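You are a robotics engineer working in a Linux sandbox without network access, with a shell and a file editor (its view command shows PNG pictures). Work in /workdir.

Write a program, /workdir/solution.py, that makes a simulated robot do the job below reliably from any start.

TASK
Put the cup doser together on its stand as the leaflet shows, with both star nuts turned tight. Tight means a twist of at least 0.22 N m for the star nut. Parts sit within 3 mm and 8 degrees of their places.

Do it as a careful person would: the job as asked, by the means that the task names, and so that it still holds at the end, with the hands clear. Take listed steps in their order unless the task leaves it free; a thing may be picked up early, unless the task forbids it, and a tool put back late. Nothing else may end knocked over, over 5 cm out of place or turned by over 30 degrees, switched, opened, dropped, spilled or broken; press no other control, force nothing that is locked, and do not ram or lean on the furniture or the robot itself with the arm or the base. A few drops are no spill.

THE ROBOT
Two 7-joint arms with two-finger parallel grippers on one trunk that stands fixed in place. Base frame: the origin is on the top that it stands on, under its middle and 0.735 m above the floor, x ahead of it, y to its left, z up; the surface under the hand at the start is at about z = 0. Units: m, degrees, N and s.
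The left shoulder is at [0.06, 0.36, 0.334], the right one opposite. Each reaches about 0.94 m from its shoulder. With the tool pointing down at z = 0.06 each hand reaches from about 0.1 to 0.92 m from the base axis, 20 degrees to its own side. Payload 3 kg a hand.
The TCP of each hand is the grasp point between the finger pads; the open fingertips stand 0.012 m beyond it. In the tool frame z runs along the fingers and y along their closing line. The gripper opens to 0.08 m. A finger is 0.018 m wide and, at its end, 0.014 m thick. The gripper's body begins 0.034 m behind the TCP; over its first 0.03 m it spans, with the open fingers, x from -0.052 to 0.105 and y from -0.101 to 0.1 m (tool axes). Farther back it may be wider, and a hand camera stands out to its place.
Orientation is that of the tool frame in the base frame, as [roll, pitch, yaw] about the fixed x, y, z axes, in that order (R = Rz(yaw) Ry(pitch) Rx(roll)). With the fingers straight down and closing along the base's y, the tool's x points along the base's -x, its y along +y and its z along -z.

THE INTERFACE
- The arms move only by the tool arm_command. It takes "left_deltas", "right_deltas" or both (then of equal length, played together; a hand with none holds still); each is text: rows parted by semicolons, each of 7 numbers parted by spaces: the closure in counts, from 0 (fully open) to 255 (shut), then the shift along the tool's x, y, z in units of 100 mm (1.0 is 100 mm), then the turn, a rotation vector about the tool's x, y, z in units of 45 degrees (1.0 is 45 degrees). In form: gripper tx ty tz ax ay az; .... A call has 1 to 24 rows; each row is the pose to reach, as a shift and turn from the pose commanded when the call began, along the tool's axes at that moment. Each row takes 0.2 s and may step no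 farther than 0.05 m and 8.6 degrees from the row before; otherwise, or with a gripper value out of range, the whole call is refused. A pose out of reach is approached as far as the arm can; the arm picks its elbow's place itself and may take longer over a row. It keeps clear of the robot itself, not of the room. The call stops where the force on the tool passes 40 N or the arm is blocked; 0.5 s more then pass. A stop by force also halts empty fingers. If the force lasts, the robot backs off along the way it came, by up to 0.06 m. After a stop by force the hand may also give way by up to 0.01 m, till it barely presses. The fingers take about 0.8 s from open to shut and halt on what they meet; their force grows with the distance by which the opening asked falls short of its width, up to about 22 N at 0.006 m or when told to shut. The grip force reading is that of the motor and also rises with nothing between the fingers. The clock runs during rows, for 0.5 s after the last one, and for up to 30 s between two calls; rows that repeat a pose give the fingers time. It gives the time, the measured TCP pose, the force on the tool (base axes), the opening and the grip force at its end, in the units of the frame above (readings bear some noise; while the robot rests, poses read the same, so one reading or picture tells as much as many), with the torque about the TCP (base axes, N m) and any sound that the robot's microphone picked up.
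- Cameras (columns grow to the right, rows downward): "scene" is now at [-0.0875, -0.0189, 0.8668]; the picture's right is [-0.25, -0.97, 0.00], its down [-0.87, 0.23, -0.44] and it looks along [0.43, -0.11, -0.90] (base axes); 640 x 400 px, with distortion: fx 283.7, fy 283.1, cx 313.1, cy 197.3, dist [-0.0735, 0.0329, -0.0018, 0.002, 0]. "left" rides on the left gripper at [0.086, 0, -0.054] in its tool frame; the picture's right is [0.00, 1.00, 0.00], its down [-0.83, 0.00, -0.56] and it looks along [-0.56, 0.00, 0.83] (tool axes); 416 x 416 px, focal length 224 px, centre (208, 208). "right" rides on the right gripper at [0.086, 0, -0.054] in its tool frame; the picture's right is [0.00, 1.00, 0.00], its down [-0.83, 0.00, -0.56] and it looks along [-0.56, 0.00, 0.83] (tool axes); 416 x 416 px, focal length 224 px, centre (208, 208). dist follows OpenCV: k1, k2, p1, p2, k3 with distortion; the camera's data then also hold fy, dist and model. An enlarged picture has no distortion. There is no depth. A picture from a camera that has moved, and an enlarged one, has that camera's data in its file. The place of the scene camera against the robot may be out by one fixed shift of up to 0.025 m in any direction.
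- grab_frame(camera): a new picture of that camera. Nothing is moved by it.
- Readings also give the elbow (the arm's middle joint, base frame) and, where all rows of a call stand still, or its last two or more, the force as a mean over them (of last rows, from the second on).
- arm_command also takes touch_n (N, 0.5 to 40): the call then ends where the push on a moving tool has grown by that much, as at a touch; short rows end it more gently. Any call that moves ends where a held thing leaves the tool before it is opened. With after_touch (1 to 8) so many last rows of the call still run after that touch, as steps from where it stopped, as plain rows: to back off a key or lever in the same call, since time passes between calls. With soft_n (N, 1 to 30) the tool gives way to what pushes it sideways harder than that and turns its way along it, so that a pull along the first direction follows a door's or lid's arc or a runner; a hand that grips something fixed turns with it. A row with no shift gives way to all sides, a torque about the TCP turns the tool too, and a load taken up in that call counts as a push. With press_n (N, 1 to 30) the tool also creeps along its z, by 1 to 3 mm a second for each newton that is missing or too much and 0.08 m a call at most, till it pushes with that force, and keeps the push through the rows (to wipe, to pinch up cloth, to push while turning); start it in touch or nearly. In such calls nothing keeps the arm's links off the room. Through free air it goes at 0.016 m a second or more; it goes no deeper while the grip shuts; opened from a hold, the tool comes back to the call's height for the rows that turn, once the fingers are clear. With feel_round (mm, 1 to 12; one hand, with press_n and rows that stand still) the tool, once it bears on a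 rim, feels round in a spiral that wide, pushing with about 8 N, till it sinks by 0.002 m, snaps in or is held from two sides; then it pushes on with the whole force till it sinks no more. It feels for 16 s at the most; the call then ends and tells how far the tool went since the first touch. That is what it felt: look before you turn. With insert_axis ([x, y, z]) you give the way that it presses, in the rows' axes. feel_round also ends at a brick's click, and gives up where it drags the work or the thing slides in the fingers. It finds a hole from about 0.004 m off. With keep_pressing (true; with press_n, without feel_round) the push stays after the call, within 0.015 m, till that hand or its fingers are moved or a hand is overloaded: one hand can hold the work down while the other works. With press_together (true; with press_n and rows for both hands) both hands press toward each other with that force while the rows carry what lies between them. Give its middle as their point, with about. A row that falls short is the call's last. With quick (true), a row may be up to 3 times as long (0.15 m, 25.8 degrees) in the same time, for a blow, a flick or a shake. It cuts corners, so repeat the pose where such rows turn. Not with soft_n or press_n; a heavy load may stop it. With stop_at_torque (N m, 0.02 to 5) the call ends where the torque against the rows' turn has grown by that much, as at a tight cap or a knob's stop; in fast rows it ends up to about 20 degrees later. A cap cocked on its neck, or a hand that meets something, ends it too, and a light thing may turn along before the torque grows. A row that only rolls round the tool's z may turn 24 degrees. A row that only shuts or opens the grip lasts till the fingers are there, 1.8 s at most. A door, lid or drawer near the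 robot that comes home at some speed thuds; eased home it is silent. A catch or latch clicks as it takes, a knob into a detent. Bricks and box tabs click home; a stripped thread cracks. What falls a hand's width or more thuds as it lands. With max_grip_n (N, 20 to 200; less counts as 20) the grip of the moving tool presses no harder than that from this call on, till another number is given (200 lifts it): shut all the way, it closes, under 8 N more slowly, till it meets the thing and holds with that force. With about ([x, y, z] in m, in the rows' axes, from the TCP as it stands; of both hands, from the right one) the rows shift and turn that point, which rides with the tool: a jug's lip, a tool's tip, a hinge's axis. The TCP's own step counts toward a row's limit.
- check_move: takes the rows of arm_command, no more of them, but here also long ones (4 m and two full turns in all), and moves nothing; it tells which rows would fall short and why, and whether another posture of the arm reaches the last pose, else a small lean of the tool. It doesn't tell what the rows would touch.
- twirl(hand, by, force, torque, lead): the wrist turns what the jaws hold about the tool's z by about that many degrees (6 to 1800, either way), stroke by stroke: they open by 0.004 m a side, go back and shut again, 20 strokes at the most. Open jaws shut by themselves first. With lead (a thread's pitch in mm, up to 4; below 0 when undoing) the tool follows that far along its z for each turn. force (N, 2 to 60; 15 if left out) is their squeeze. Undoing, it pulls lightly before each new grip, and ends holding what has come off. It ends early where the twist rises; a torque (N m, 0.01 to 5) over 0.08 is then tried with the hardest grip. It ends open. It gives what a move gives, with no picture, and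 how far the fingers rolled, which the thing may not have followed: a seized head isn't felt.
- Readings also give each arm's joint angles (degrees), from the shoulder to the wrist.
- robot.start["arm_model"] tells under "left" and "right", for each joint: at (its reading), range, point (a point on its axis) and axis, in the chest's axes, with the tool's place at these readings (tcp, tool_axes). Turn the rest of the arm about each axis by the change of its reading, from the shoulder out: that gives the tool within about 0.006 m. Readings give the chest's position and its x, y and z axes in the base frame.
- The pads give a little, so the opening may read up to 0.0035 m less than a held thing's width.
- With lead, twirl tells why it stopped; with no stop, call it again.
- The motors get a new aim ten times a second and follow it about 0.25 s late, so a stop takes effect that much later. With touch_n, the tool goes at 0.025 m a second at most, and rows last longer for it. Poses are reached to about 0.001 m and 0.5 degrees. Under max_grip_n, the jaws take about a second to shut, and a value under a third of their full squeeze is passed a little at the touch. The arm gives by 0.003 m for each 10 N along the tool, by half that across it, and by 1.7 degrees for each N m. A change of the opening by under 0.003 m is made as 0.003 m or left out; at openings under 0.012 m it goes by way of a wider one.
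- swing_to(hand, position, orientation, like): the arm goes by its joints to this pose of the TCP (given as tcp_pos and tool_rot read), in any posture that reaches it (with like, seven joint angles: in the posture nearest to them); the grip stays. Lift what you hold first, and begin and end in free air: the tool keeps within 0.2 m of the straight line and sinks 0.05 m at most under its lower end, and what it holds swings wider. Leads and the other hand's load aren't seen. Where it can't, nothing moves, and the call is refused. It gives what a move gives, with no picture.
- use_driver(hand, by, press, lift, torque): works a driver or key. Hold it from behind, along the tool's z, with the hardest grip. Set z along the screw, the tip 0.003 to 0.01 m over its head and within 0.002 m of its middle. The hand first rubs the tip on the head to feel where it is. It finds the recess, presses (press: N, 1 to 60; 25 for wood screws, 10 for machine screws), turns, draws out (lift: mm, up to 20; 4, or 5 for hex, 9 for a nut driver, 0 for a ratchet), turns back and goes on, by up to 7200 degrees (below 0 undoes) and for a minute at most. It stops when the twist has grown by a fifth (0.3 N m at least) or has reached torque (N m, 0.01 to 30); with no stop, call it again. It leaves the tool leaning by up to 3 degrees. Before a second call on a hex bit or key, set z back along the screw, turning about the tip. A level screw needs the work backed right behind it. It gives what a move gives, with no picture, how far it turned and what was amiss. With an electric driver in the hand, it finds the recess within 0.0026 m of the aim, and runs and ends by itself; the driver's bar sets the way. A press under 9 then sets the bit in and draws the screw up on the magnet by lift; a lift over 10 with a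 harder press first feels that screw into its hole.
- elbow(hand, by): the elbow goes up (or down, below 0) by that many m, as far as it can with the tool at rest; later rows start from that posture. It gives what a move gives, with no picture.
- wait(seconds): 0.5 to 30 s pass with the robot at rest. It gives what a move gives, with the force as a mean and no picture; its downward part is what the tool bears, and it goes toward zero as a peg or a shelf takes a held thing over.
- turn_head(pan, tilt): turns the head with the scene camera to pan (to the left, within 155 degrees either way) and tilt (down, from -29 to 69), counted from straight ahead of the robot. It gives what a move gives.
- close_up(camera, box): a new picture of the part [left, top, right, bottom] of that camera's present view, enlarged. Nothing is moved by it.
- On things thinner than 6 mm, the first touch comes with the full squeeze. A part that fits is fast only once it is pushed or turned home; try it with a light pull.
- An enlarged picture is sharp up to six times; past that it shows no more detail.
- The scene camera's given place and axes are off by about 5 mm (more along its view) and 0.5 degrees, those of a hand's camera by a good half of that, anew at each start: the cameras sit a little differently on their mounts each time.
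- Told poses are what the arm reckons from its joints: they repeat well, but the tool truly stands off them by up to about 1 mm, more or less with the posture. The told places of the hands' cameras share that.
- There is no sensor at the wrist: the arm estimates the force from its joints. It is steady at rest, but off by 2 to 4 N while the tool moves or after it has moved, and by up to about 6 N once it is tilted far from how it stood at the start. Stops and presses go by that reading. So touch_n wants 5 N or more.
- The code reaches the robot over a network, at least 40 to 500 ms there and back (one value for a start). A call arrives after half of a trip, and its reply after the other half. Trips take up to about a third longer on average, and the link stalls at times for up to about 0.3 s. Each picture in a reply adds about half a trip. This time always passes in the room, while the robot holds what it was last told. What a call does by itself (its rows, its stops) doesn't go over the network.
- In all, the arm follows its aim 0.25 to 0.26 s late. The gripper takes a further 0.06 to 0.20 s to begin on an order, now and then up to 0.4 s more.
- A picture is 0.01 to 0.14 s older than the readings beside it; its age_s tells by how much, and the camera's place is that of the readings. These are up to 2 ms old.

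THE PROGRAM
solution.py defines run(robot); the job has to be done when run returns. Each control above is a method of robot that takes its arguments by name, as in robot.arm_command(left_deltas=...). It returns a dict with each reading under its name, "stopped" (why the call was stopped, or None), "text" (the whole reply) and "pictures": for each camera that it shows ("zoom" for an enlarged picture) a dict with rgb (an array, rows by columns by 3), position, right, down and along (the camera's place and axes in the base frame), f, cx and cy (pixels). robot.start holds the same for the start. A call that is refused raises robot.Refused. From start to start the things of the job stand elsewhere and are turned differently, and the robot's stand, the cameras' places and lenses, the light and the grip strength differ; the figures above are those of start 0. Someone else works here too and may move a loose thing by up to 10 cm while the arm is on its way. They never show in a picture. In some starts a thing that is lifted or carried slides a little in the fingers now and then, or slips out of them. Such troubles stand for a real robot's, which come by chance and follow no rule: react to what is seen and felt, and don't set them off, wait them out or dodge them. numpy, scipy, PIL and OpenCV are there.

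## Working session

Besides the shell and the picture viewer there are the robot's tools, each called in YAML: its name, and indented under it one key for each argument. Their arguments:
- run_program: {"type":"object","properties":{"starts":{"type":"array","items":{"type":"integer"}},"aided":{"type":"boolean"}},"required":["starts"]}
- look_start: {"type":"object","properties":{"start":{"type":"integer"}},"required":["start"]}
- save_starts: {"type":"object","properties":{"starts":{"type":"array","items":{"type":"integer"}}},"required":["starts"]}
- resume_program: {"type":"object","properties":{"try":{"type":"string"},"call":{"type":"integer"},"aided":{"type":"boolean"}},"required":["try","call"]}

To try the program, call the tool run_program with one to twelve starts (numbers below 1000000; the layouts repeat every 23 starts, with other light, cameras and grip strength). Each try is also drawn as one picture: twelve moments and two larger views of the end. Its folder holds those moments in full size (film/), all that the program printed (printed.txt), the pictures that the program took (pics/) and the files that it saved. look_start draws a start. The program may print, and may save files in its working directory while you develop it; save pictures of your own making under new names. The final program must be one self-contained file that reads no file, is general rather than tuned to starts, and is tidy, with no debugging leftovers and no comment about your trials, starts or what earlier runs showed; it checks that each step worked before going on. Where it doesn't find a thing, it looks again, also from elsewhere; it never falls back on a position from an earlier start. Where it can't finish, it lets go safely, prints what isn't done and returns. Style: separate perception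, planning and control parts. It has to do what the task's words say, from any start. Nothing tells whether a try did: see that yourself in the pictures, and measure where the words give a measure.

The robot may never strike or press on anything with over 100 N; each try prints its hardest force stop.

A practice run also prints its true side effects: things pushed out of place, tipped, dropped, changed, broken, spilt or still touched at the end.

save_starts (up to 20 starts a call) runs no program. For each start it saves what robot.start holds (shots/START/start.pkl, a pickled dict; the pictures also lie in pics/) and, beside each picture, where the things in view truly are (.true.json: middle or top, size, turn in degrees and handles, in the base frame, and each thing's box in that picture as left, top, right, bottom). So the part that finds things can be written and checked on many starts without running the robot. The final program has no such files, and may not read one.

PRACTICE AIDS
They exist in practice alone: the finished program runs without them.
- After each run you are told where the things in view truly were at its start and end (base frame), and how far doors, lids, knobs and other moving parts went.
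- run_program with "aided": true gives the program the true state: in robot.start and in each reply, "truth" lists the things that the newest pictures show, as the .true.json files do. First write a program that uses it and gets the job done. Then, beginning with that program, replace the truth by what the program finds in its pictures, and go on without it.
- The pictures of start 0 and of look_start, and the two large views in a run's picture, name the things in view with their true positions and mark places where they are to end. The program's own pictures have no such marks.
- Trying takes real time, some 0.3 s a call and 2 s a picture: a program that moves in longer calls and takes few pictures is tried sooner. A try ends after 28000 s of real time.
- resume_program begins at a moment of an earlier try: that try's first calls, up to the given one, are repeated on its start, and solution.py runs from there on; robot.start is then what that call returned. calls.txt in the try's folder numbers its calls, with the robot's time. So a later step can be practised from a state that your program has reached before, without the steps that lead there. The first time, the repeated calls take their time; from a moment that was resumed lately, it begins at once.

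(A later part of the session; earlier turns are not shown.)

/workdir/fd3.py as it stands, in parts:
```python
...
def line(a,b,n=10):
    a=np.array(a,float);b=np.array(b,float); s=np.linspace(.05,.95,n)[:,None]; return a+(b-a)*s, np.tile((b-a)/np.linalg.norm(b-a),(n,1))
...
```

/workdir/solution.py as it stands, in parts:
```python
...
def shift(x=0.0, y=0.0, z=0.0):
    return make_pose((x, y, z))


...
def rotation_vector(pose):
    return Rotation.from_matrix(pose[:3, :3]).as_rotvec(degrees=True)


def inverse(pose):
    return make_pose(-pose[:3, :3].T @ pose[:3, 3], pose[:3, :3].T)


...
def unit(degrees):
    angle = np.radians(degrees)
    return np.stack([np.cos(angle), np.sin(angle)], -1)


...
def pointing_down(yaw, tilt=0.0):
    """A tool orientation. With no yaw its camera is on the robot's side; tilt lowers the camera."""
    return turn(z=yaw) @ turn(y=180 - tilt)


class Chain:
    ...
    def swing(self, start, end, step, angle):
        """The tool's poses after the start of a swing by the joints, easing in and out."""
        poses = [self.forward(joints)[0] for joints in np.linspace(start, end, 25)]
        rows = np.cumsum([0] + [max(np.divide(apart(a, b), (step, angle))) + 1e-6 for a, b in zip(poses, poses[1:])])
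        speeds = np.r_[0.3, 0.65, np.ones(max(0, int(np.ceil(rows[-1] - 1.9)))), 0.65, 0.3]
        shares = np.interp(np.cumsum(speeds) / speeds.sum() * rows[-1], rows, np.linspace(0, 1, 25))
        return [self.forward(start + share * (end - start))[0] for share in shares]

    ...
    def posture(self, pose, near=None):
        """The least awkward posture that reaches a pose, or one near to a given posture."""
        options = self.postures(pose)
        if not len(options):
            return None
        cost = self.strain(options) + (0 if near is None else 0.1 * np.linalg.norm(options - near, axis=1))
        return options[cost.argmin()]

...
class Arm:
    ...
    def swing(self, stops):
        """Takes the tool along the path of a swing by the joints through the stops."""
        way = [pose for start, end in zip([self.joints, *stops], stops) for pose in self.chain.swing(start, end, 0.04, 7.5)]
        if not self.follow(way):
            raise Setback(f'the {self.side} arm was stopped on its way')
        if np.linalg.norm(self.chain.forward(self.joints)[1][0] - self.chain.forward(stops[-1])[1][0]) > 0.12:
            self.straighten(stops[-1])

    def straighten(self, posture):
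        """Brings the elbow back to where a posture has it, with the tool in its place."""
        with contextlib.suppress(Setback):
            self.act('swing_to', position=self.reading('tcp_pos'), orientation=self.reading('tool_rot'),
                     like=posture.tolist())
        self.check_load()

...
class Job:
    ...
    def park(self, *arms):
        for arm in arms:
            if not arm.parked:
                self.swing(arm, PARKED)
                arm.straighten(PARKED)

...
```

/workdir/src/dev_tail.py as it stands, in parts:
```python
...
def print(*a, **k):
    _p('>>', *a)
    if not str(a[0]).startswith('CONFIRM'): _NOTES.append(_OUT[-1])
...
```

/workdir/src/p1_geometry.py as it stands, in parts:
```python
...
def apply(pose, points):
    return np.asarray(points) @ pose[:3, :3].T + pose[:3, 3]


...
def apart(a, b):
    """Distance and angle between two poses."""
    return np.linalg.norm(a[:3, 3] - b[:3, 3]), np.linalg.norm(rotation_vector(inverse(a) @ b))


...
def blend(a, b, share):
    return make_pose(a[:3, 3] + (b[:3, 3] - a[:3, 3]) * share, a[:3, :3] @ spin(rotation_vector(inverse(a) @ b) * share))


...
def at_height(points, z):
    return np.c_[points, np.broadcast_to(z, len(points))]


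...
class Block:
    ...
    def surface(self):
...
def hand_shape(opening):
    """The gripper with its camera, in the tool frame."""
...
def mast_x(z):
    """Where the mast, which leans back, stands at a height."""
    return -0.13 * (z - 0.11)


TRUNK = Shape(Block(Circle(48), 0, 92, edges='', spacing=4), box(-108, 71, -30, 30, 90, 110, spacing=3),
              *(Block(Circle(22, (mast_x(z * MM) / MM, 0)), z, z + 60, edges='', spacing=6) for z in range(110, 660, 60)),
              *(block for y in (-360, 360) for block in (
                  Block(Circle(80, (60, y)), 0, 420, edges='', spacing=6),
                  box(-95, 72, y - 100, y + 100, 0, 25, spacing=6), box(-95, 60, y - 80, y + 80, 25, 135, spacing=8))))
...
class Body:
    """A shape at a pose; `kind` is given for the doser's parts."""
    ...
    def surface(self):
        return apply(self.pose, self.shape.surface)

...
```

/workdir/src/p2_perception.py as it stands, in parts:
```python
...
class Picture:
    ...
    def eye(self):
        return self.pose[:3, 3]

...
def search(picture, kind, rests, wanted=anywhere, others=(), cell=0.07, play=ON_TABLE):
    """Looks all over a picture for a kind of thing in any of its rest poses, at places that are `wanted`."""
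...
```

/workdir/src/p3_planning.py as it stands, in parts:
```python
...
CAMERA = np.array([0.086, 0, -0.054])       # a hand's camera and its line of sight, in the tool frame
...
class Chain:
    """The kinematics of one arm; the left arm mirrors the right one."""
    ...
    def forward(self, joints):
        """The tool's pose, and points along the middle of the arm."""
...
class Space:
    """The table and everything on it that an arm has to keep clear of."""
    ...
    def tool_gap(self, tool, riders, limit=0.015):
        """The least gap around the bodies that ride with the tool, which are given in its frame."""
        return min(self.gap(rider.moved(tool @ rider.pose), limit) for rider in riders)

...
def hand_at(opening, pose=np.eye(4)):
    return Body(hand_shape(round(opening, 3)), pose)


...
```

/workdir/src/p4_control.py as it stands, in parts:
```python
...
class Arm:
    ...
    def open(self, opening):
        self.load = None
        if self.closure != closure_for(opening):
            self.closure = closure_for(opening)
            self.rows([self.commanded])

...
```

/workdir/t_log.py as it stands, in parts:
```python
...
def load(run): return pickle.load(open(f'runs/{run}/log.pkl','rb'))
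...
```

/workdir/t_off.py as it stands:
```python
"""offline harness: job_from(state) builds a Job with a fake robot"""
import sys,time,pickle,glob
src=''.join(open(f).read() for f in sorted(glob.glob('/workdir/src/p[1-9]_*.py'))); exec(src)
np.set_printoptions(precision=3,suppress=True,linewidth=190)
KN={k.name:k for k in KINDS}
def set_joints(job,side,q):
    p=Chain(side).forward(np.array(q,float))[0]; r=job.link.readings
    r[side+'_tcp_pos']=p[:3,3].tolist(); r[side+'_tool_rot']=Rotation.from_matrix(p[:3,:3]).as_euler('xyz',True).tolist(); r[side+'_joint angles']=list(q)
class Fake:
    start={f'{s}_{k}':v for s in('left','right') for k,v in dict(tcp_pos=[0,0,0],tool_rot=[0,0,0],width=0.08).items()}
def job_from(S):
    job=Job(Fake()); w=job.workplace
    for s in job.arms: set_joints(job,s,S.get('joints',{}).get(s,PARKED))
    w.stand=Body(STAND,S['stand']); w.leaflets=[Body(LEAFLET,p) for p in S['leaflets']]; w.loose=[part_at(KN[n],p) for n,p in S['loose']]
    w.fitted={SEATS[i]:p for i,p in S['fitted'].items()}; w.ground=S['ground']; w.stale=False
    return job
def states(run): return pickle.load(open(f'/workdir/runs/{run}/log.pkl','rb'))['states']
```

```bash
cd /workdir && cat > t_x.py <<'E'
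from t_off import *
for run,c in (('017_start0',189),('017_start3',73)):
    L=pickle.load(open(f'runs/{run}/log.pkl','rb'))
    for i in (c-2,c,c+1):
        ctl,a,r=L['calls'][i]
        if 'right_tcp_pos' not in r: continue
        q=np.array(r['right_joint angles']); tool,links=Chain('right').forward(q)
        print(run,i,ctl,r['right_tcp_pos'],r['right_tool_rot'],q,'left',r['left_joint angles'])
        print('  links',links[[0,1,3,6]].round(3).tolist(),'mast',np.hypot(links[:,0]-mast_x(links[:,2]),links[:,1]).round(3))
        print('  gap',Space([Body(TRUNK,np.eye(4))]).tool_gap(tool,[hand_at(0.05)],0.1), 'cam',apply(tool,CAMERA))
    print(r['text'][:900])
E
python3 t_x.py; cat runs/015_start3/dev.txt | awk '/relocate/,0' | head -30 | cut -c1-250
```

```text
017_start0 187 arm_command [0.1225, 0.218, 0.1169] [179.9, 0.2, -45.2] [ 52.7  28.   31.1 119.8 -22.9  37.9 -35.6] left [-84.7, 5.2, -5.6, 94.9, 0.5, 80.2, -0.4]
  links [[0.154, -0.167, 0.58], [0.176, -0.102, 0.627], [0.161, -0.009, 0.506], [0.138, 0.131, 0.324]] mast [0.272 0.264 0.234 0.212 0.2   0.2   0.211]
  gap 0.016859485923922397 cam [0.184 0.157 0.171]
017_start0 189 arm_command [0.1216, 0.2165, 0.1068] [179.9, 0.2, -45.2] [ 53.2  29.   30.4 120.1 -23.8  36.8 -34.9] left [-84.7, 5.2, -5.6, 94.9, 0.5, 80.2, -0.4]
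  links [[0.156, -0.162, 0.576], [0.178, -0.097, 0.621], [0.162, -0.007, 0.498], [0.138, 0.129, 0.314]] mast [0.27  0.263 0.234 0.213 0.2   0.199 0.209]
  gap 0.017948814989757443 cam [0.183 0.155 0.16 ]
017_start0 190 arm_command [0.1217, 0.2165, 0.107] [179.9, 0.2, -45.2] [ 53.2  29.   30.4 120.1 -23.8  36.8 -34.9] left [-84.7, 5.2, -5.6, 94.9, 0.5, 80.2, -0.4]
  links [[0.156, -0.162, 0.576], [0.178, -0.097, 0.621], [0.162, -0.007, 0.498], [0.138, 0.129, 0.314]] mast [0.27  0.263 0.234 0.213 0.2   0.199 0.209]
  gap 0.017948814989757443 cam [0.183 0.155 0.16 ]
t: 433.6
left_tcp_pos: [0.0596, 0.95, 0.4482]
left_tool_rot: [180.0, -0.3, -90.0]
left_ft_force: [-2.1, -1.7, 1.1]
left_wrist_torque: [0.23, -0.01, 0.28]
left_width: 0.0802
left_gripper_force: 0.0
left_joint angles: [-84.7, 5.2, -5.6, 94.9, 0.5, 80.2, -0.4]
left_elbow: [0.0619, 0.4699, 0.6408]
right_tcp_pos: [0.1217, 0.2165, 0.107]
right_tool_rot: [179.9, 0.2, -45.2]
right_ft_force: [-0.2, -0.2, 1.8]
right_wrist_torque: [-0.1, 0.1, -0.01]
right_width: 0.0437
right_gripper_force: 0.1
right_joint angles: [53.2, 29.0, 30.4, 120.1, -23.8, 36.8, -34.9]
right_elbow: [0.156, -0.162, 0.5761]
right hand out of reach, approached as far as the arm can: row 1 (row 1: the arm would meet the robot's body; short by 0.015 m and 0.0 degrees)
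right joints allow a turn about the tool's z of: [60.0, -10.0]
chest position: [-0.0001, -0.0001, 0.3339]
chest axes: [[1.0, 0.0, 0.0], [0.0, 1.0, 0.0], [0.0, 0.0, 1
017_start3 71 arm_command [0.0227, 0.2206, 0.1155] [179.9, -0.1, -89.9] [ 45.5  36.5  49.3 118.1 -40.4  43.9  30. ] left [-87.1, 5.0, -2.9, 94.9, 0.2, 80.2, -0.1]
  links [[0.177, -0.151, 0.556], [0.201, -0.085, 0.599], [0.147, 0.007, 0.489], [0.067, 0.145, 0.323]] mast [0.28  0.278 0.234 0.197 0.171 0.162 0.173]
  gap 0.008941043909937295 cam [0.023 0.135 0.17 ]
017_start3 73 arm_command [0.0228, 0.2193, 0.1082] [179.9, 0.0, -89.9] [ 46.   37.1  48.5 118.3 -41.2  43.   30.5] left [-87.1, 5.0, -2.9, 94.9, 0.2, 80.2, -0.1]
  links [[0.178, -0.149, 0.553], [0.202, -0.082, 0.595], [0.148, 0.008, 0.483], [0.068, 0.144, 0.315]] mast [0.279 0.277 0.234 0.197 0.171 0.162 0.172]
  gap 0.009312381356401073 cam [0.023 0.133 0.162]
017_start3 74 arm_command [0.0229, 0.2192, 0.1082] [179.9, 0.0, -89.9] [ 46.   37.1  48.5 118.3 -41.2  43.1  30.5] left [-87.1, 5.0, -2.9, 94.9, 0.2, 80.2, -0.1]
  links [[0.178, -0.149, 0.553], [0.202, -0.082, 0.595], [0.148, 0.008, 0.483], [0.068, 0.144, 0.315]] mast [0.279 0.277 0.234 0.197 0.171 0.162 0.172]
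  gap 0.009207707640478426 cam [0.023 0.133 0.162]
t: 207.1
left_tcp_pos: [0.0616, 0.95, 0.4497]
left_tool_rot: [180.0, -0.1, -90.1]
left_ft_force: [0.7, 1.1, 0.1]
left_wrist_torque: [-0.06, -0.12, -0.07]
left_width: 0.0363
left_gripper_force: 0.0
left_joint angles: [-87.1, 5.0, -2.9, 94.9, 0.2, 80.2, -0.1]
left_elbow: [0.0609, 0.4701, 0.642]
right_tcp_pos: [0.0229, 0.2192, 0.1082]
right_tool_rot: [179.9, 0.0, -89.9]
right_ft_force: [0.4, -0.1, 0.8]
right_wrist_torque: [0.08, 0.0, -0.08]
right_width: 0.058
right_gripper_force: 0.0
right_joint angles: [46.0, 37.1, 48.5, 118.3, -41.2, 43.1, 30.5]
right_elbow: [0.1778, -0.149, 0.5529]
right hand out of reach, approached as far as the arm can: row 1 (row 1: the arm would meet the robot's body; short by 0.019 m and 0.0 degrees)
right joints allow a turn about the tool's z of: [50.0, -10.0]
chest position: [-0.0, 0.0, 0.3341]
chest axes: [[1.0, 0.0, 0.0], [0.0, 1.0, 0.0], [0.0, 0.0, 1.0]]
head
[48] relocate thrust ring [0.022, 0.22] t=134.7 real=310 cpu=206
[50]   swung right 1 [-78.2   5.4 -12.3  94.8   1.2  80.1  -0.9] dq [ 12.   0. -12.  -0.   1.   0.  -1.] elbow off 0.006 err 0.0025 0.36
[54]   swung left 2 [   1.5  -13.8   47.5  152.8   16.6   37.9 -175. ] dq [-48.  -4.  50.  -1.  17.   2. -12.] elbow off 0.060 err 0.0020 0.17
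[56]   locate p18 calibrate stand sup 0.62 shown 0.83 d [-0.61  2.31 -0.94] r [0.02 0.03 0.42]
[56]   fit p18 calibrate stand sup 0.62 shown 0.83 d [-0.  0. -0.] r [ 0.  0. -0.]
[58]   locate p19 calibrate stand sup 0.58 shown 0.74 d [-1.47 -1.17 -0.92] r [ 0.01 -0.19 -0.01]
[58]   fit p19 calibrate stand sup 0.58 shown 0.74 d [0.01 0.   0.01] r [ 0.01 -0.01  0.  ]
[60]   locate p20 calibrate stand sup 0.68 shown 0.83 d [ 1.42 -2.28 -1.18] r [-0.07 -0.05 -0.19]
[60]   fit p20 calibrate stand sup 0.69 shown 0.83 d [ 0.   -0.   -0.01] r [ 0. -0. -0.]
[60] calibrated [ 1.4364  0.2461 -1.0519] [ 0.0596  0.0389 -0.0932] [0.3395 0.0602 0.    ] -89.66375600966181
[61]   ROUTE False 10.8 [-19.4 -24.2  70.2 151.7  35.3  42.2  -8.7] [  -1.4011   89.0719   86.2885  165.9792  -73.1154  107.8414 -132.5   ] [np.float64(0.03), np.float64(0.003)]
[61] >> Trying again: there is no clear way for the left arm.
[61] fit_part ==== 1 thrust ring t=168.6 real=346 cpu=218
[61] relocate thrust ring [0.022, 0.22] t=168.6 real=346 cpu=219
[61]   ROUTE False 10.7 [-19.4 -24.2  70.2 151.7  35.3  42.2  -8.7] [  -1.4011   89.0719   86.2885  165.9792  -73.1154  107.8414 -132.5   ] [np.float64(0.03), np.float64(0.003)]
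[61] >> Trying again: there is no clear way for the left arm.
[61] fit_part ==== 1 thrust ring t=168.6 real=358 cpu=230
[61] relocate thrust ring [0.022, 0.22] t=168.6 real=358 cpu=230
[61]   ROUTE False 10.7 [-19.4 -24.2  70.2 151.7  35.3  42.2  -8.7] [  -1.4011   89.0719   86.2885  165.9792  -73.1154  107.8414 -132.5   ] [np.float64(0.03), np.float64(0.003)]
[61] >> Trying again: there is no clear way for the left arm.
[61] fit_part ==== 1 thrust ring t=168.6 real=369 cpu=241
[61] relocate thrust ring [0.022, 0.22] t=168.6 real=369 cpu=242
[61]   ROUTE False 10.7 [-19.4 -24.2  70.2 151.7  35.3  42.2  -8.7] [  -1.4011   89.0719   86.2885  165.9792  -73.1154  107.8414 -132.5   ] [np.float64(0.03), np.float64(0.003)]
[61] >> Trying again: there is no clear way for the left arm.
[61] fit_part ==== 1 thrust ring t=168.6 real=380 cpu=253
[61] relocate thrust ring [0.022, 0.22] t=168.6 real=381 cpu=253
[61]   ROUTE False 10.8 [-19.4 -24.2  70.2 151.7  35.3  42.2  -8.7] [  -1.4011   89.0719   86.2885  165.9792  -73.1154  107.8414 -132.5   ] [np.float64(0.03), np.float64(0.003)]
[61] >> Trying again: there is no clear way for the left arm.
[61] fit_part ==== 1 thrust ring t=168.6 real=392 cpu=264
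[61] relocate thrust ring [0.022, 0.22] t=168.6 real=392 cpu=265
```

View /workdir/runs/017_start0/film.png

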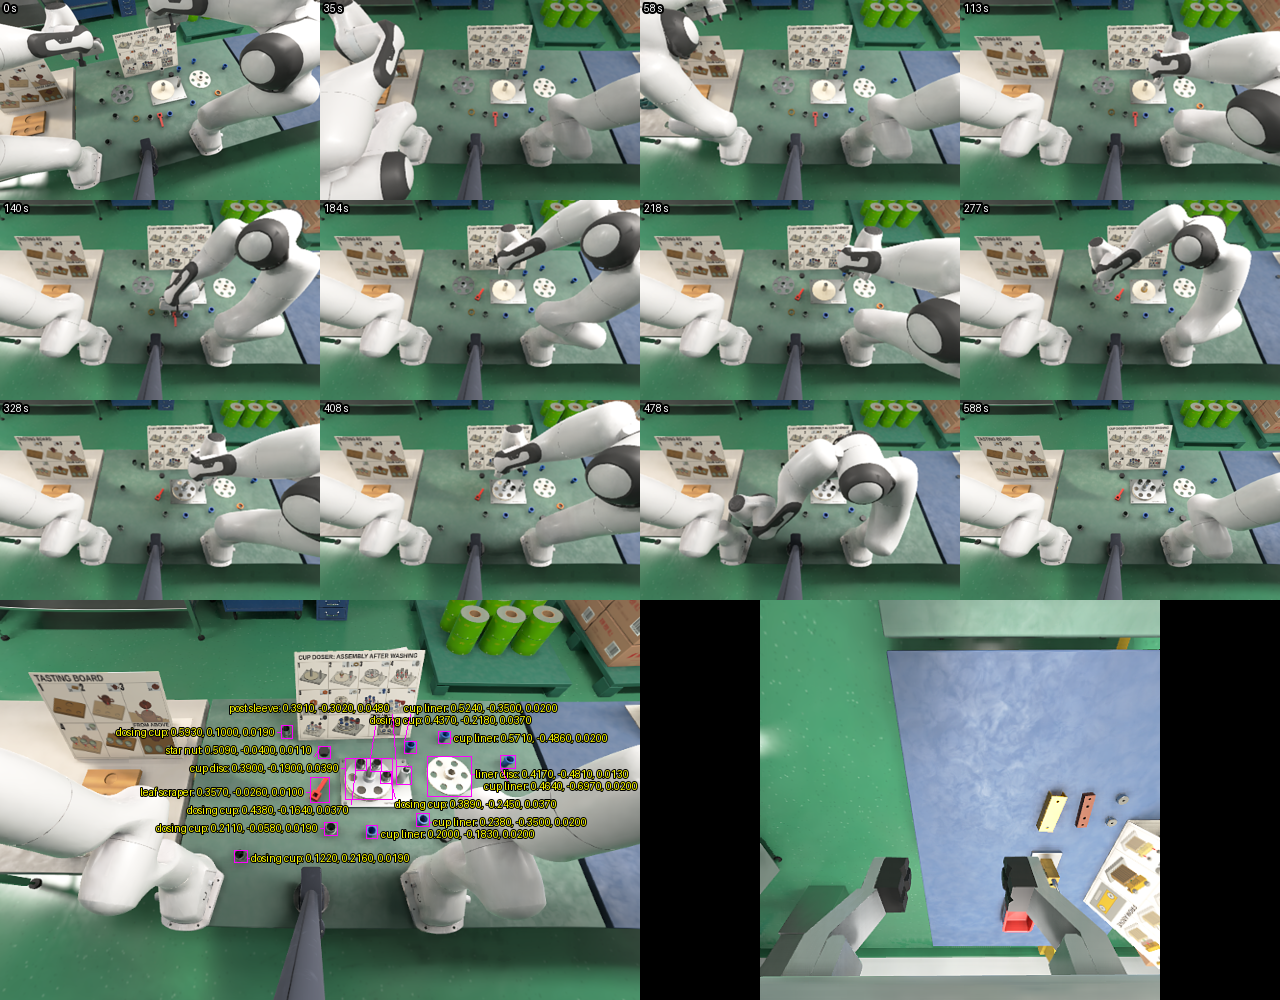

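```bash
cd /workdir && cp solution.py v/solution_017.py && cat > exp5_tail.py <<'E'

import pickle, time
def check(arm, poses):
    start = inverse(arm.commanded)
    steps = [np.r_[(start @ pose)[:3, 3] / 0.1, rotation_vector(start @ pose) / 45] for pose in poses]
    text = ';'.join(f'{arm.closure} ' + ' '.join(f'{number:.5f}' for number in step) for step in steps)
    return arm.link.robot.check_move(**{f'{arm.side}_deltas': text})
def run(robot):
    job = Job(robot); L, R = job.arms['left'], job.arms['right']
    job.park(L, R)
    job.swing(R, R.chain.posture(shift(0.35, 0.0, 0.25) @ pointing_down(0)))
    R.open(0.05)
    out = []; t = time.time()
    for x, y in ((0.121, 0.216), (0.022, 0.219), (0.12, 0.1), (0.16, 0.2)):
        for yaw in (-90, -45, 0, 45, 90, 135):
            D = pointing_down(yaw)
            r = check(R, [shift(0.3, y, 0.2) @ D, shift(x, y, 0.2) @ D, shift(x, y, 0.01) @ D])
            out.append((x, y, yaw, r)); 
    print(time.time() - t, R.joints)
    pickle.dump(out, open('log.pkl', 'wb'))
E
cat src/p[1-9]_*.py exp5_tail.py > solution.py
```

```text
(no output)
```

run_program:
  starts: [3]

```text
start 3: the program ran to its end; ended at 31 s after 32 calls; force stops 0; side effects: none; picture: runs/018_start3/film.png
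truly, at the start (base frame, m): thrust ring middle [0.022, 0.219, 0.005], turned 47.0 degrees; cup disc middle [0.351, 0.269, 0.013], turned -76.0 degrees; dose spacer middle [0.003, -0.121, 0.007], turned 58.0 degrees; liner disc middle [0.295, -0.254, 0.013], turned -83.0 degrees; dosing cup middle [0.175, 0.144, 0.019], turned -59.0 degrees; cup liner middle [0.2, -0.091, 0.02], turned 156.0 degrees; dosing cup middle [0.605, 0.446, 0.019], turned 7.0 degrees; cup liner middle [0.375, -0.379, 0.02], turned 167.0 degrees; dosing cup middle [0.292, 0.565, 0.019], turned -37.0 degrees; cup liner middle [0.33, -0.463, 0.02], turned 175.0 degrees; dosing cup middle [0.434, 0.436, 0.019], turned -38.0 degrees; cup liner middle [0.433, -0.371, 0.02], turned -105.0 degrees; dosing cup middle [0.237, 0.5, 0.019], turned 102.0 degrees; cup liner middle [0.505, -0.344, 0.02], turned -78.0 degrees; dosing cup middle [0.332, 0.409, 0.019], turned -171.0 degrees; cup liner middle [0.471, -0.482, 0.02], turned 100.0 degrees
truly, at the end (base frame, m): thrust ring middle [0.022, 0.219, 0.005], turned 47.0 degrees; cup disc middle [0.351, 0.269, 0.013], turned -76.0 degrees; dose spacer middle [0.003, -0.121, 0.007], turned 58.0 degrees; liner disc middle [0.295, -0.254, 0.013], turned -83.0 degrees; dosing cup middle [0.175, 0.144, 0.019], turned -59.0 degrees; cup liner middle [0.2, -0.091, 0.02], turned 156.0 degrees; dosing cup middle [0.605, 0.446, 0.019], turned 7.0 degrees; cup liner middle [0.375, -0.379, 0.02], turned 167.0 degrees; dosing cup middle [0.292, 0.565, 0.019], turned -37.0 degrees; cup liner middle [0.33, -0.463, 0.02], turned 175.0 degrees; dosing cup middle [0.434, 0.436, 0.019], turned -38.0 degrees; cup liner middle [0.433, -0.371, 0.02], turned -105.0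 degrees; dosing cup middle [0.237, 0.5, 0.019], turned 102.0 degrees; cup liner middle [0.505, -0.344, 0.02], turned -78.0 degrees; dosing cup middle [0.332, 0.409, 0.019], turned -171.0 degrees; cup liner middle [0.471, -0.482, 0.02], turned 100.0 degrees
5.483694076538086 [ -4.9 -13.8  55.8 140.8  15.3  48.3  39.9]
```

```bash
cd /workdir && python3 - <<'E'
import pickle
o=pickle.load(open('runs/018_start3/log.pkl','rb'))
print(o[0][3].keys())
for x,y,yaw,r in o: print(x,y,yaw,r['text'][:420].replace('\n',' | '))
E
```

```text
dict_keys(['stopped', 'text', 'right hand would fall short', 'pictures'])
0.121 0.216 -90 right hand would fall short: row 1, 2, 3 (row 1: the arm would meet the robot's body; short by 0.013 m and 5.0 degrees; no clear posture reaches the last pose from here)
0.121 0.216 -45 right hand would fall short: row 3 (row 3: the arm would meet the other arm; short by 0.18 m and 0.0 degrees; no clear posture reaches the last pose from here; it does with the tool turned by [30.0, 0.0, 0.0] degrees about the base axes)
0.121 0.216 0 right hand would fall short: row 2, 3 (row 2: the arm would meet the other arm; short by 0.071 m and 0.0 degrees; no clear posture reaches the last pose from here)
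0.121 0.216 45 right hand would fall short: row 3 (row 3: the arm would meet the other arm; short by 0.189 m and 0.0 degrees; no clear posture reaches the last pose from here)
0.121 0.216 90 right hand would fall short: row 3 (row 3: the arm would meet the robot's body; short by 0.099 m and 0.0 degrees; no clear posture reaches the last pose from here; it does with the tool turned by [0.0, 15.0, 0.0] degrees about the base axes)
0.121 0.216 135 right hand would fall short: row 2, 3 (row 2: the arm would meet the other arm; short by 0.021 m and 0.0 degrees; no clear posture reaches the last pose from here; it does with the tool turned by [11.0, -11.0, 0.0] degrees about the base axes)
0.022 0.219 -90 right hand would fall short: row 1, 2, 3 (row 1: the arm would meet the robot's body; short by 0.013 m and 5.0 degrees; no clear posture reaches the last pose from here)
0.022 0.219 -45 right hand would fall short: row 2, 3 (row 2: the arm would meet the other arm; short by 0.084 m and 0.0 degrees; no clear posture reaches the last pose from here)
0.022 0.219 0 right hand would fall short: row 2, 3 (row 2: the arm would meet the other arm; short by 0.172 m and 0.0 degrees; no clear posture reaches the last pose from here)
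0.022 0.219 45 right hand would fall short: row 2, 3 (row 2: the arm would meet the other arm; short by 0.185 m and 0.0 degrees; no clear posture reaches the last pose from here)
0.022 0.219 90 right hand would fall short: row 3 (row 3: the arm would meet the robot's body; short by 0.099 m and 0.0 degrees; no clear posture reaches the last pose from here; it does with the tool turned by [15.0, 0.0, 0.0] degrees about the base axes)
0.022 0.219 135 right hand would fall short: row 2, 3 (row 2: the arm would meet the other arm; short by 0.125 m and 0.0 degrees; no clear posture reaches the last pose from here)
0.12 0.1 -90 right hand would fall short: row 2, 3 (row 2: the arm would meet the robot's body; short by 0.122 m and 0.0 degrees; another posture of the arm reaches the last pose)
0.12 0.1 -45 right hand would fall short: row 3 (row 3: the arm would meet the robot's body; short by 0.117 m and 0.0 degrees; another posture of the arm reaches the last pose)
0.12 0.1 0 every row is in reach
0.12 0.1 45 every row is in reach
0.12 0.1 90 every row is in reach
0.12 0.1 135 every row is in reach
0.16 0.2 -90 right hand would fall short: row 1, 2, 3 (row 1: the arm would meet the robot's body; short by 0.01 m and 4.0 degrees; no clear posture reaches the last pose from here; it does with the tool turned by [11.0, 11.0, 0.0] degrees about the base axes)
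0.16 0.2 -45 right hand would fall short: row 3 (row 3: the arm would meet the robot's body; short by 0.096 m and 0.0 degrees; no clear posture reaches the last pose from here; it does with the tool turned by [0.0, 30.0, 0.0] degrees about the base axes)
0.16 0.2 0 right hand would fall short: row 2, 3 (row 2: the arm would meet the other arm; short by 0.013 m and 0.0 degrees; no clear posture reaches the last pose from here; it does with the tool turned by [-11.0, 11.0, 0.0] degrees about the base axes)
0.16 0.2 45 right hand would fall short: row 3 (row 3: the arm would meet the robot's body; short by 0.111 m and 0.0 degrees; no clear posture reaches the last pose from here; it does with the tool turned by [0.0, 30.0, 0.0] degrees about the base axes)
0.16 0.2 90 every row is in reach
0.16 0.2 135 every row is in reach
```

```bash
cd /workdir && cat > exp5_tail.py <<'E'

import pickle, time
def check(arm, poses):
    start = inverse(arm.commanded)
    steps = [np.r_[(start @ pose)[:3, 3] / 0.1, rotation_vector(start @ pose) / 45] for pose in poses]
    text = ';'.join(f'{arm.closure} ' + ' '.join(f'{number:.5f}' for number in step) for step in steps)
    return arm.link.robot.check_move(**{f'{arm.side}_deltas': text})['text']
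def run(robot):
    job = Job(robot); L, R = job.arms['left'], job.arms['right']
    job.park(L, R)
    R.open(0.05)
    out = []; t = time.time()
    def probe(tag, poses):
        out.append((tag, poses, check(R, poses), R.joints, L.joints))
    for yaw in range(-180, 180, 30):
        D = pointing_down(yaw)
        q = R.chain.posture(shift(0.36, 0.0, 0.25) @ D)
        try: job.swing(R, q); R.straighten(q)
        except Setback as e: print(yaw, e); continue
        for z in (0.01, 0.06, 0.115, 0.16):
            for a in (-70, -45, -20, 0, 25):
                s = (0.06, 0.36) + 0.28 * unit(a)
                probe('other', [shift(0.34, s[1], z) @ D, shift(*s, z) @ D, shift(0.06, 0.36, z) @ D])
            for x in (0.0, 0.05, 0.1):
                probe('other', [shift(0.3, 0.16, z) @ D, shift(x, 0.16, z) @ D, shift(x, 0.36, z) @ D])
            for a in (-70, -45, -20, 0, 25, 50):
                s = 0.23 * unit(a)
                probe('mast', [shift(0.3, s[1], z) @ D, shift(*s, z) @ D, shift(0, 0, z) @ D])
            for x in (0.0, 0.05):
                probe('mast', [shift(0.3, 0.16, z) @ D, shift(x, 0.16, z) @ D, shift(x, 0, z) @ D])
        for tilt in (-40, -20, 0, 20):
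            D = pointing_down(yaw, tilt)
            for z in (0.01, 0.115):
                for a in (-40, 0, 40, 70):
                    s = (0.06, -0.36) + 0.36 * unit(a)
                    probe('own', [shift(0.4, s[1], 0.2) @ D, shift(*s, z) @ D, shift(0.06, -0.36, z) @ D])
    print(time.time() - t)
    pickle.dump(out, open('log.pkl', 'wb'))
E
cat src/p[1-9]_*.py exp5_tail.py > solution.py
```

```text
(no output)
```

run_program:
  starts: [3]

```text
start 3: the program ran to its end; ended at 190 s after 1187 calls; force stops 0; side effects: none; picture: runs/019_start3/film.png
truly, at the start (base frame, m): thrust ring middle [0.022, 0.219, 0.005], turned 47.0 degrees; cup disc middle [0.351, 0.269, 0.013], turned -76.0 degrees; dose spacer middle [0.003, -0.121, 0.007], turned 58.0 degrees; liner disc middle [0.295, -0.254, 0.013], turned -83.0 degrees; dosing cup middle [0.175, 0.144, 0.019], turned -59.0 degrees; cup liner middle [0.2, -0.091, 0.02], turned 156.0 degrees; dosing cup middle [0.605, 0.446, 0.019], turned 7.0 degrees; cup liner middle [0.375, -0.379, 0.02], turned 167.0 degrees; dosing cup middle [0.292, 0.565, 0.019], turned -37.0 degrees; cup liner middle [0.33, -0.463, 0.02], turned 175.0 degrees; dosing cup middle [0.434, 0.436, 0.019], turned -38.0 degrees; cup liner middle [0.433, -0.371, 0.02], turned -105.0 degrees; dosing cup middle [0.237, 0.5, 0.019], turned 102.0 degrees; cup liner middle [0.505, -0.344, 0.02], turned -78.0 degrees; dosing cup middle [0.332, 0.409, 0.019], turned -171.0 degrees; cup liner middle [0.471, -0.482, 0.02], turned 100.0 degrees
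truly, at the end (base frame, m): thrust ring middle [0.022, 0.219, 0.005], turned 47.0 degrees; cup disc middle [0.351, 0.269, 0.013], turned -76.0 degrees; dose spacer middle [0.003, -0.121, 0.007], turned 58.0 degrees; liner disc middle [0.295, -0.254, 0.013], turned -83.0 degrees; dosing cup middle [0.175, 0.144, 0.019], turned -59.0 degrees; cup liner middle [0.2, -0.091, 0.02], turned 156.0 degrees; dosing cup middle [0.605, 0.446, 0.019], turned 7.0 degrees; cup liner middle [0.375, -0.379, 0.02], turned 167.0 degrees; dosing cup middle [0.292, 0.565, 0.019], turned -37.0 degrees; cup liner middle [0.33, -0.463, 0.02], turned 175.0 degrees; dosing cup middle [0.434, 0.436, 0.019], turned -38.0 degrees; cup liner middle [0.433, -0.371, 0.02], turned -105.0 degrees; dosing cup middle [0.237, 0.5, 0.019], turned 102.0 degrees; cup liner middle [0.505, -0.344, 0.02], turned -78.0 degrees; dosing cup middle [0.332, 0.409, 0.019], turned -171.0 degrees; cup liner middle [0.471, -0.482, 0.02], turned 100.0 degrees
395.13405656814575
```

```bash
cd /workdir && cat > t_body.py <<'E'
from t_off import *
import re,collections
O=pickle.load(open('runs/019_start3/log.pkl','rb'))
D=[]
for tag,poses,text,qr,ql in O:
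    m=re.search(r'\(row (\d): (.*?); short by ([\d.]+) m and ([\d.]+) degrees',text)
    if not m: D.append((tag,None,text[:60],None,poses)); continue
    row,why,d,a=int(m[1]),m[2],float(m[3]),float(m[4])
    if row==1: D.append((tag,1,why,None,poses)); continue
    A,B=poses[row-2],poses[row-1]; L=apart(A,B)[0]
    D.append((tag,row,why,blend(A,B,1-d/max(L,1e-6)) if a<0.6 else None,poses))
if __name__=='__main__':
    print(collections.Counter((d[0],d[1],d[2]) for d in D))
    import matplotlib; matplotlib.use('Agg'); import matplotlib.pyplot as plt
E
python3 t_body.py; python3 -c "import matplotlib; print(matplotlib.__version__)"
```

```text
Counter({('mast', 3, "the arm would meet the robot's body"): 225, ('own', 3, "the arm would meet the robot's body"): 215, ('other', 3, "the arm would meet the robot's body"): 124, ('other', 3, 'the arm would meet the other arm'): 119, ('own', 3, 'joint 4 at its end (1 is at the shoulder)'): 108, ('mast', 2, "the arm would meet the robot's body"): 82, ('other', 2, "the arm would meet the robot's body"): 79, ('mast', 2, 'joint 4 at its end (1 is at the shoulder)'): 51, ('other', 1, 'the arm would meet the other arm'): 36, ('other', 1, "the arm would meet the robot's body"): 15, ('own', 1, "the arm would meet the robot's body"): 14, ('own', 3, 'joint 4, 7 at its end (1 is at the shoulder)'): 13, ('other', 1, 'the arm is stretched'): 11, ('own', 3, 'joint 4, 6 at its end (1 is at the shoulder)'): 11, ('mast', 2, 'joint 1, 4 at its end (1 is at the shoulder)'): 7, ('own', 2, "the arm would meet the robot's body"): 6, ('own', 1, 'joint 2, 7 at its end (1 is at the shoulder)'): 6, ('mast', 1, "the arm would meet the robot's body"): 6, ('mast', 2, 'joint 4, 7 at its end (1 is at the shoulder)'): 5, ('mast', 2, 'joint 4, 6 at its end (1 is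 at the shoulder)'): 5, ('own', 3, 'joint 5 at its end (1 is at the shoulder)'): 2, ('own', 3, 'joint 4, 5 at its end (1 is at the shoulder)'): 2, ('mast', 2, 'joint 2, 4 at its end (1 is at the shoulder)'): 2, ('own', 3, 'joint 2, 4 at its end (1 is at the shoulder)'): 2, ('own', 2, "the arm can't take that pose from this posture"): 1, ('own', 2, 'joint 3, 7 at its end (1 is at the shoulder)'): 1, ('own', 3, 'joint 2, 7 at its end (1 is at the shoulder)'): 1, ('mast', 1, 'joint 4 at its end (1 is at the shoulder)'): 1, ('own', 3, 'joint 1, 5 at its end (1 is at the shoulder)'): 1, ('own', 3, 'joint 3, 4 at its end (1 is at the shoulder)'): 1})Traceback (most recent call last):
  File "/workdir/t_body.py", line 14, in <module>
    import matplotlib; matplotlib.use('Agg'); import matplotlib.pyplot as plt
    ^^^^^^^^^^^^^^^^^
ModuleNotFoundError: No module named 'matplotlib'
Traceback (most recent call last):
  File "<string>", line 1, in <module>
    import matplotlib; print(matplotlib.__version__)
    ^^^^^^^^^^^^^^^^^
ModuleNotFoundError: No module named 'matplotlib'
```

```bash
cd /workdir && sed -i '/matplotlib/d' t_body.py && cat > t_body2.py <<'E'
from t_body import *
H=hand_shape(0.05)
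blocks=H.blocks[:-1]
S=np.vstack([b.surface for b in blocks]+[at_height(b.surface[b.surface[:,2]>b.top-1e-6][:,:2],b.bottom) for b in blocks])
ims=[]
for z0,z1 in ((-0.01,0.03),(0.03,0.07),(0.07,0.1),(0.1,0.13),(0.13,0.15),(0.15,0.175),(0.175,0.24),(0.24,0.3),(0.3,0.4)):
    im=np.full((760,330,3),255,np.uint8)
    px=lambda P:np.c_[(P[:,0]+0.13)*750,(0.5-P[:,1])*750].astype(int)
    for g in np.arange(-0.5,0.51,0.05):
        cv2.line(im,(0,int((0.5-g)*750)),(330,int((0.5-g)*750)),(200,200,200)); cv2.line(im,(int((g+0.13)*750),0),(int((g+0.13)*750),760),(200,200,200))
    for tag,row,why,pose,poses in D:
        if pose is None or row<2: continue
        P=apply(pose,S); P=P[(P[:,2]>z0)&(P[:,2]<z1)]
        u=px(P); u=u[(u[:,0]>=0)&(u[:,0]<330)&(u[:,1]>=0)&(u[:,1]<760)]
        im[u[:,1],u[:,0]]=(0,0,0)
    P=TRUNK.surface; P=P[(P[:,2]>z0)&(P[:,2]<z1)]; u=px(P); u=u[(u[:,0]>=0)&(u[:,0]<330)&(u[:,1]>=0)&(u[:,1]<760)]; im[u[:,1],u[:,0]]=(0,0,255)
    cv2.putText(im,f'{z0}-{z1}',(3,15),0,0.5,(255,0,0),1)
    ims.append(im)
cv2.imwrite('v/body.png',np.vstack([np.hstack(ims[:5]),np.hstack(ims[5:]+[ims[0]*0])]))
E
python3 t_body2.py
```

```text
(no output)
```

View /workdir/v/body.png

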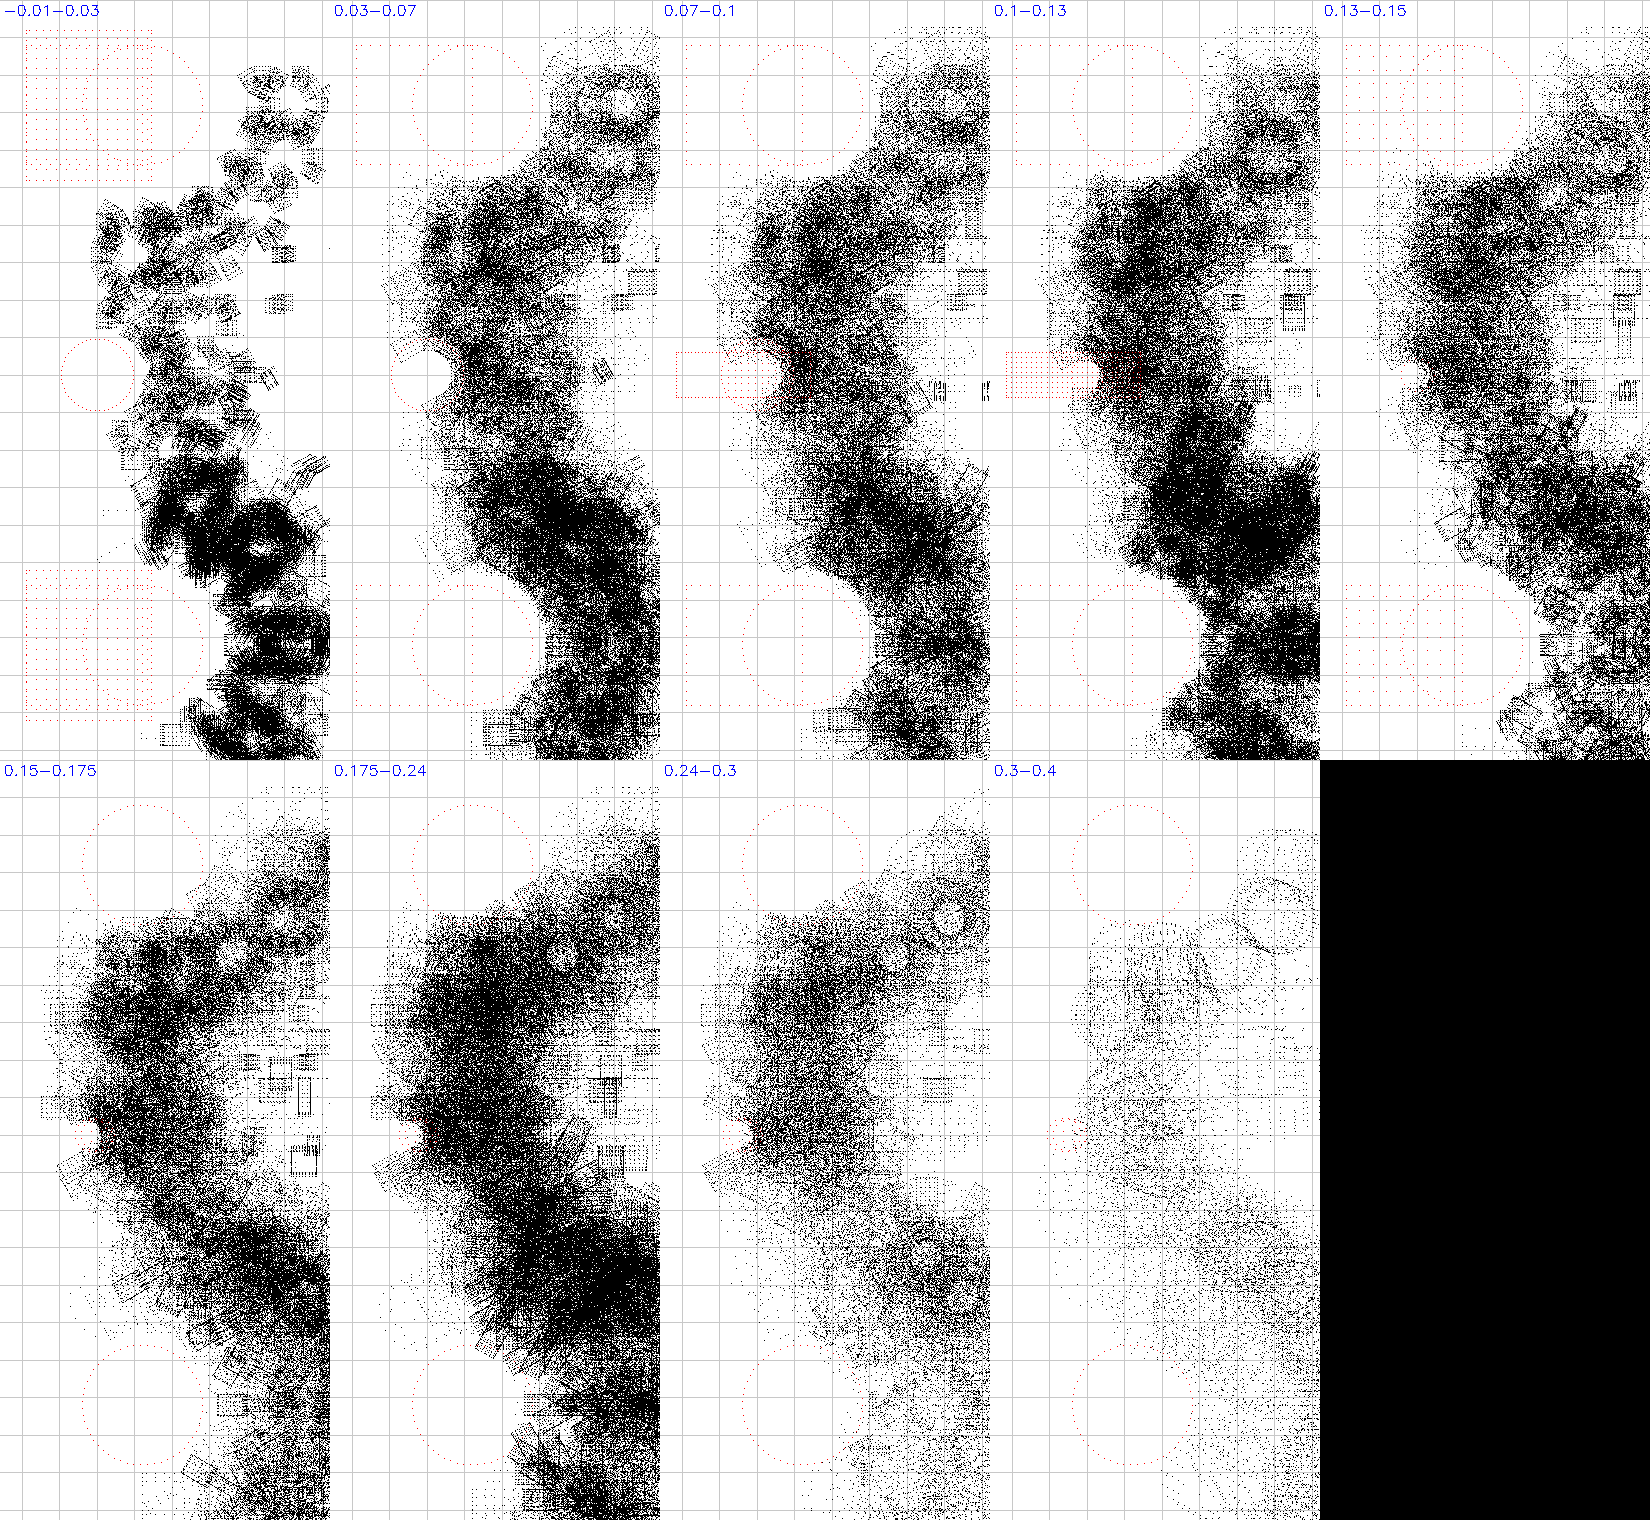

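```bash
cd /workdir && cat > t_body3.py <<'E'
from t_body import *
H=hand_shape(0.05)
names=['f']*6+['palm','box','cam','stalk','flange','cable']
import collections
R=collections.defaultdict(list)
for tag,row,why,pose,poses in D:
    if pose is None or row<2 or 'meet' not in why or (tag=='mast' and row==3): continue
    y=0.36 if pose[1,3]>0 else -0.36
    if abs(pose[1,3])<0.1: continue
    best=[]
    for n,b in zip(names[:-1],H.blocks):
        P=apply(pose,b.surface)
        if 'body' in why:
            P=P[P[:,2]<0.153]
            if not len(P): continue
            d=np.hypot(np.maximum(P[:,0]-0.06,0),P[:,1]-y); i=d.argmin(); best.append((d[i],n,P[i]))
        else:
            d=np.hypot(np.maximum(P[:,0]-0.06,0),P[:,1]-y); i=d.argmin(); best.append((d[i],n,P[i]))
    if not best: continue
    d,n,p=min(best,key=lambda b:b[0])
    R[(tag=='own',why[-9:],n)].append((d,np.degrees(np.arctan2(abs(p[1]-y),p[0]-0.06)),p[2]))
for k,v in sorted(R.items()):
    v=np.array(v); print(k,len(v),np.percentile(v[:,0],[0,10,50,90,100]).round(3))
    if len(v)>12:
        for a0 in range(0,130,20):
            w=v[(v[:,1]>=a0)&(v[:,1]<a0+20)]
            if len(w): print('     ',a0,len(w),np.percentile(w[:,0],[0,25,50,75,100]).round(3))
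E
python3 t_body3.py
```

```text
(False, "ot's body", 'box') 25 [0.102 0.102 0.104 0.147 0.147]
      0 3 [0.106 0.107 0.107 0.108 0.108]
      20 2 [0.103 0.104 0.104 0.104 0.104]
      40 2 [0.103 0.104 0.104 0.104 0.104]
      60 10 [0.103 0.103 0.103 0.104 0.104]
      100 8 [0.102 0.102 0.128 0.147 0.147]
(False, "ot's body", 'cam') 33 [0.096 0.105 0.107 0.108 0.116]
      0 4 [0.105 0.107 0.107 0.109 0.116]
      20 5 [0.103 0.106 0.107 0.107 0.107]
      40 2 [0.108 0.108 0.108 0.108 0.108]
      60 20 [0.105 0.106 0.107 0.107 0.108]
      100 2 [0.096 0.096 0.096 0.096 0.096]
(False, "ot's body", 'f') 33 [0.104 0.16  0.172 0.239 0.281]
      20 2 [0.249 0.253 0.257 0.261 0.265]
      40 3 [0.166 0.212 0.258 0.269 0.281]
      60 6 [0.104 0.197 0.198 0.198 0.198]
      80 8 [0.161 0.162 0.162 0.164 0.172]
      100 14 [0.16  0.161 0.161 0.172 0.191]
(False, "ot's body", 'palm') 187 [0.076 0.092 0.1   0.212 0.258]
      0 8 [0.095 0.099 0.1   0.104 0.106]
      20 14 [0.097 0.098 0.101 0.103 0.258]
      40 45 [0.092 0.1   0.181 0.216 0.248]
      60 58 [0.091 0.099 0.099 0.107 0.143]
      80 18 [0.09  0.097 0.098 0.1   0.1  ]
      100 30 [0.076 0.089 0.096 0.1   0.1  ]
      120 14 [0.09  0.107 0.129 0.129 0.178]
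(False, 'other arm', 'box') 27 [0.07  0.074 0.113 0.154 0.227]
      0 5 [0.133 0.134 0.144 0.215 0.227]
      20 6 [0.129 0.132 0.141 0.151 0.155]
      40 6 [0.103 0.107 0.113 0.115 0.115]
      60 8 [0.074 0.075 0.077 0.078 0.078]
      100 2 [0.07  0.07  0.07  0.071 0.071]
(False, 'other arm', 'cam') 27 [0.056 0.067 0.105 0.174 0.181]
      0 13 [0.086 0.13  0.174 0.174 0.181]
      20 7 [0.066 0.08  0.103 0.105 0.107]
      40 3 [0.056 0.061 0.066 0.068 0.07 ]
      60 2 [0.069 0.069 0.07  0.071 0.072]
      100 1 [0.069 0.069 0.069 0.069 0.069]
      120 1 [0.068 0.068 0.068 0.068 0.068]
(False, 'other arm', 'palm') 65 [0.05  0.06  0.099 0.171 0.224]
      0 25 [0.097 0.104 0.114 0.165 0.183]
      20 12 [0.082 0.093 0.104 0.212 0.224]
      40 9 [0.058 0.066 0.066 0.121 0.142]
      60 6 [0.057 0.06  0.06  0.062 0.101]
      80 3 [0.063 0.063 0.063 0.081 0.099]
      100 5 [0.065 0.067 0.068 0.068 0.07 ]
      120 3 [0.064 0.064 0.064 0.065 0.065]
(True, "ot's body", 'box') 18 [0.101 0.103 0.129 0.257 0.288]
      0 5 [0.101 0.115 0.116 0.133 0.174]
      20 9 [0.103 0.113 0.151 0.246 0.288]
      40 1 [0.135 0.135 0.135 0.135 0.135]
      60 3 [0.103 0.104 0.104 0.126 0.148]
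(True, "ot's body", 'cam') 45 [0.086 0.091 0.098 0.108 0.141]
      0 8 [0.091 0.094 0.097 0.099 0.102]
      20 13 [0.086 0.095 0.098 0.103 0.132]
      40 12 [0.086 0.094 0.1   0.104 0.106]
      60 8 [0.095 0.098 0.102 0.107 0.141]
      80 2 [0.089 0.091 0.092 0.094 0.096]
      100 2 [0.097 0.107 0.117 0.127 0.137]
(True, "ot's body", 'f') 17 [0.095 0.1   0.109 0.191 0.194]
      0 5 [0.103 0.109 0.114 0.193 0.194]
      20 5 [0.105 0.105 0.108 0.112 0.189]
      40 6 [0.095 0.098 0.105 0.108 0.188]
      80 1 [0.111 0.111 0.111 0.111 0.111]
(True, "ot's body", 'flange') 10 [0.096 0.1   0.107 0.161 0.171]
(True, "ot's body", 'palm') 120 [0.077 0.09  0.101 0.207 0.279]
      0 34 [0.084 0.095 0.1   0.16  0.279]
      20 41 [0.083 0.095 0.109 0.181 0.263]
      40 26 [0.077 0.094 0.099 0.106 0.178]
      60 10 [0.091 0.099 0.1   0.136 0.241]
      80 7 [0.087 0.094 0.099 0.1   0.103]
      100 2 [0.085 0.088 0.09  0.092 0.095]
```

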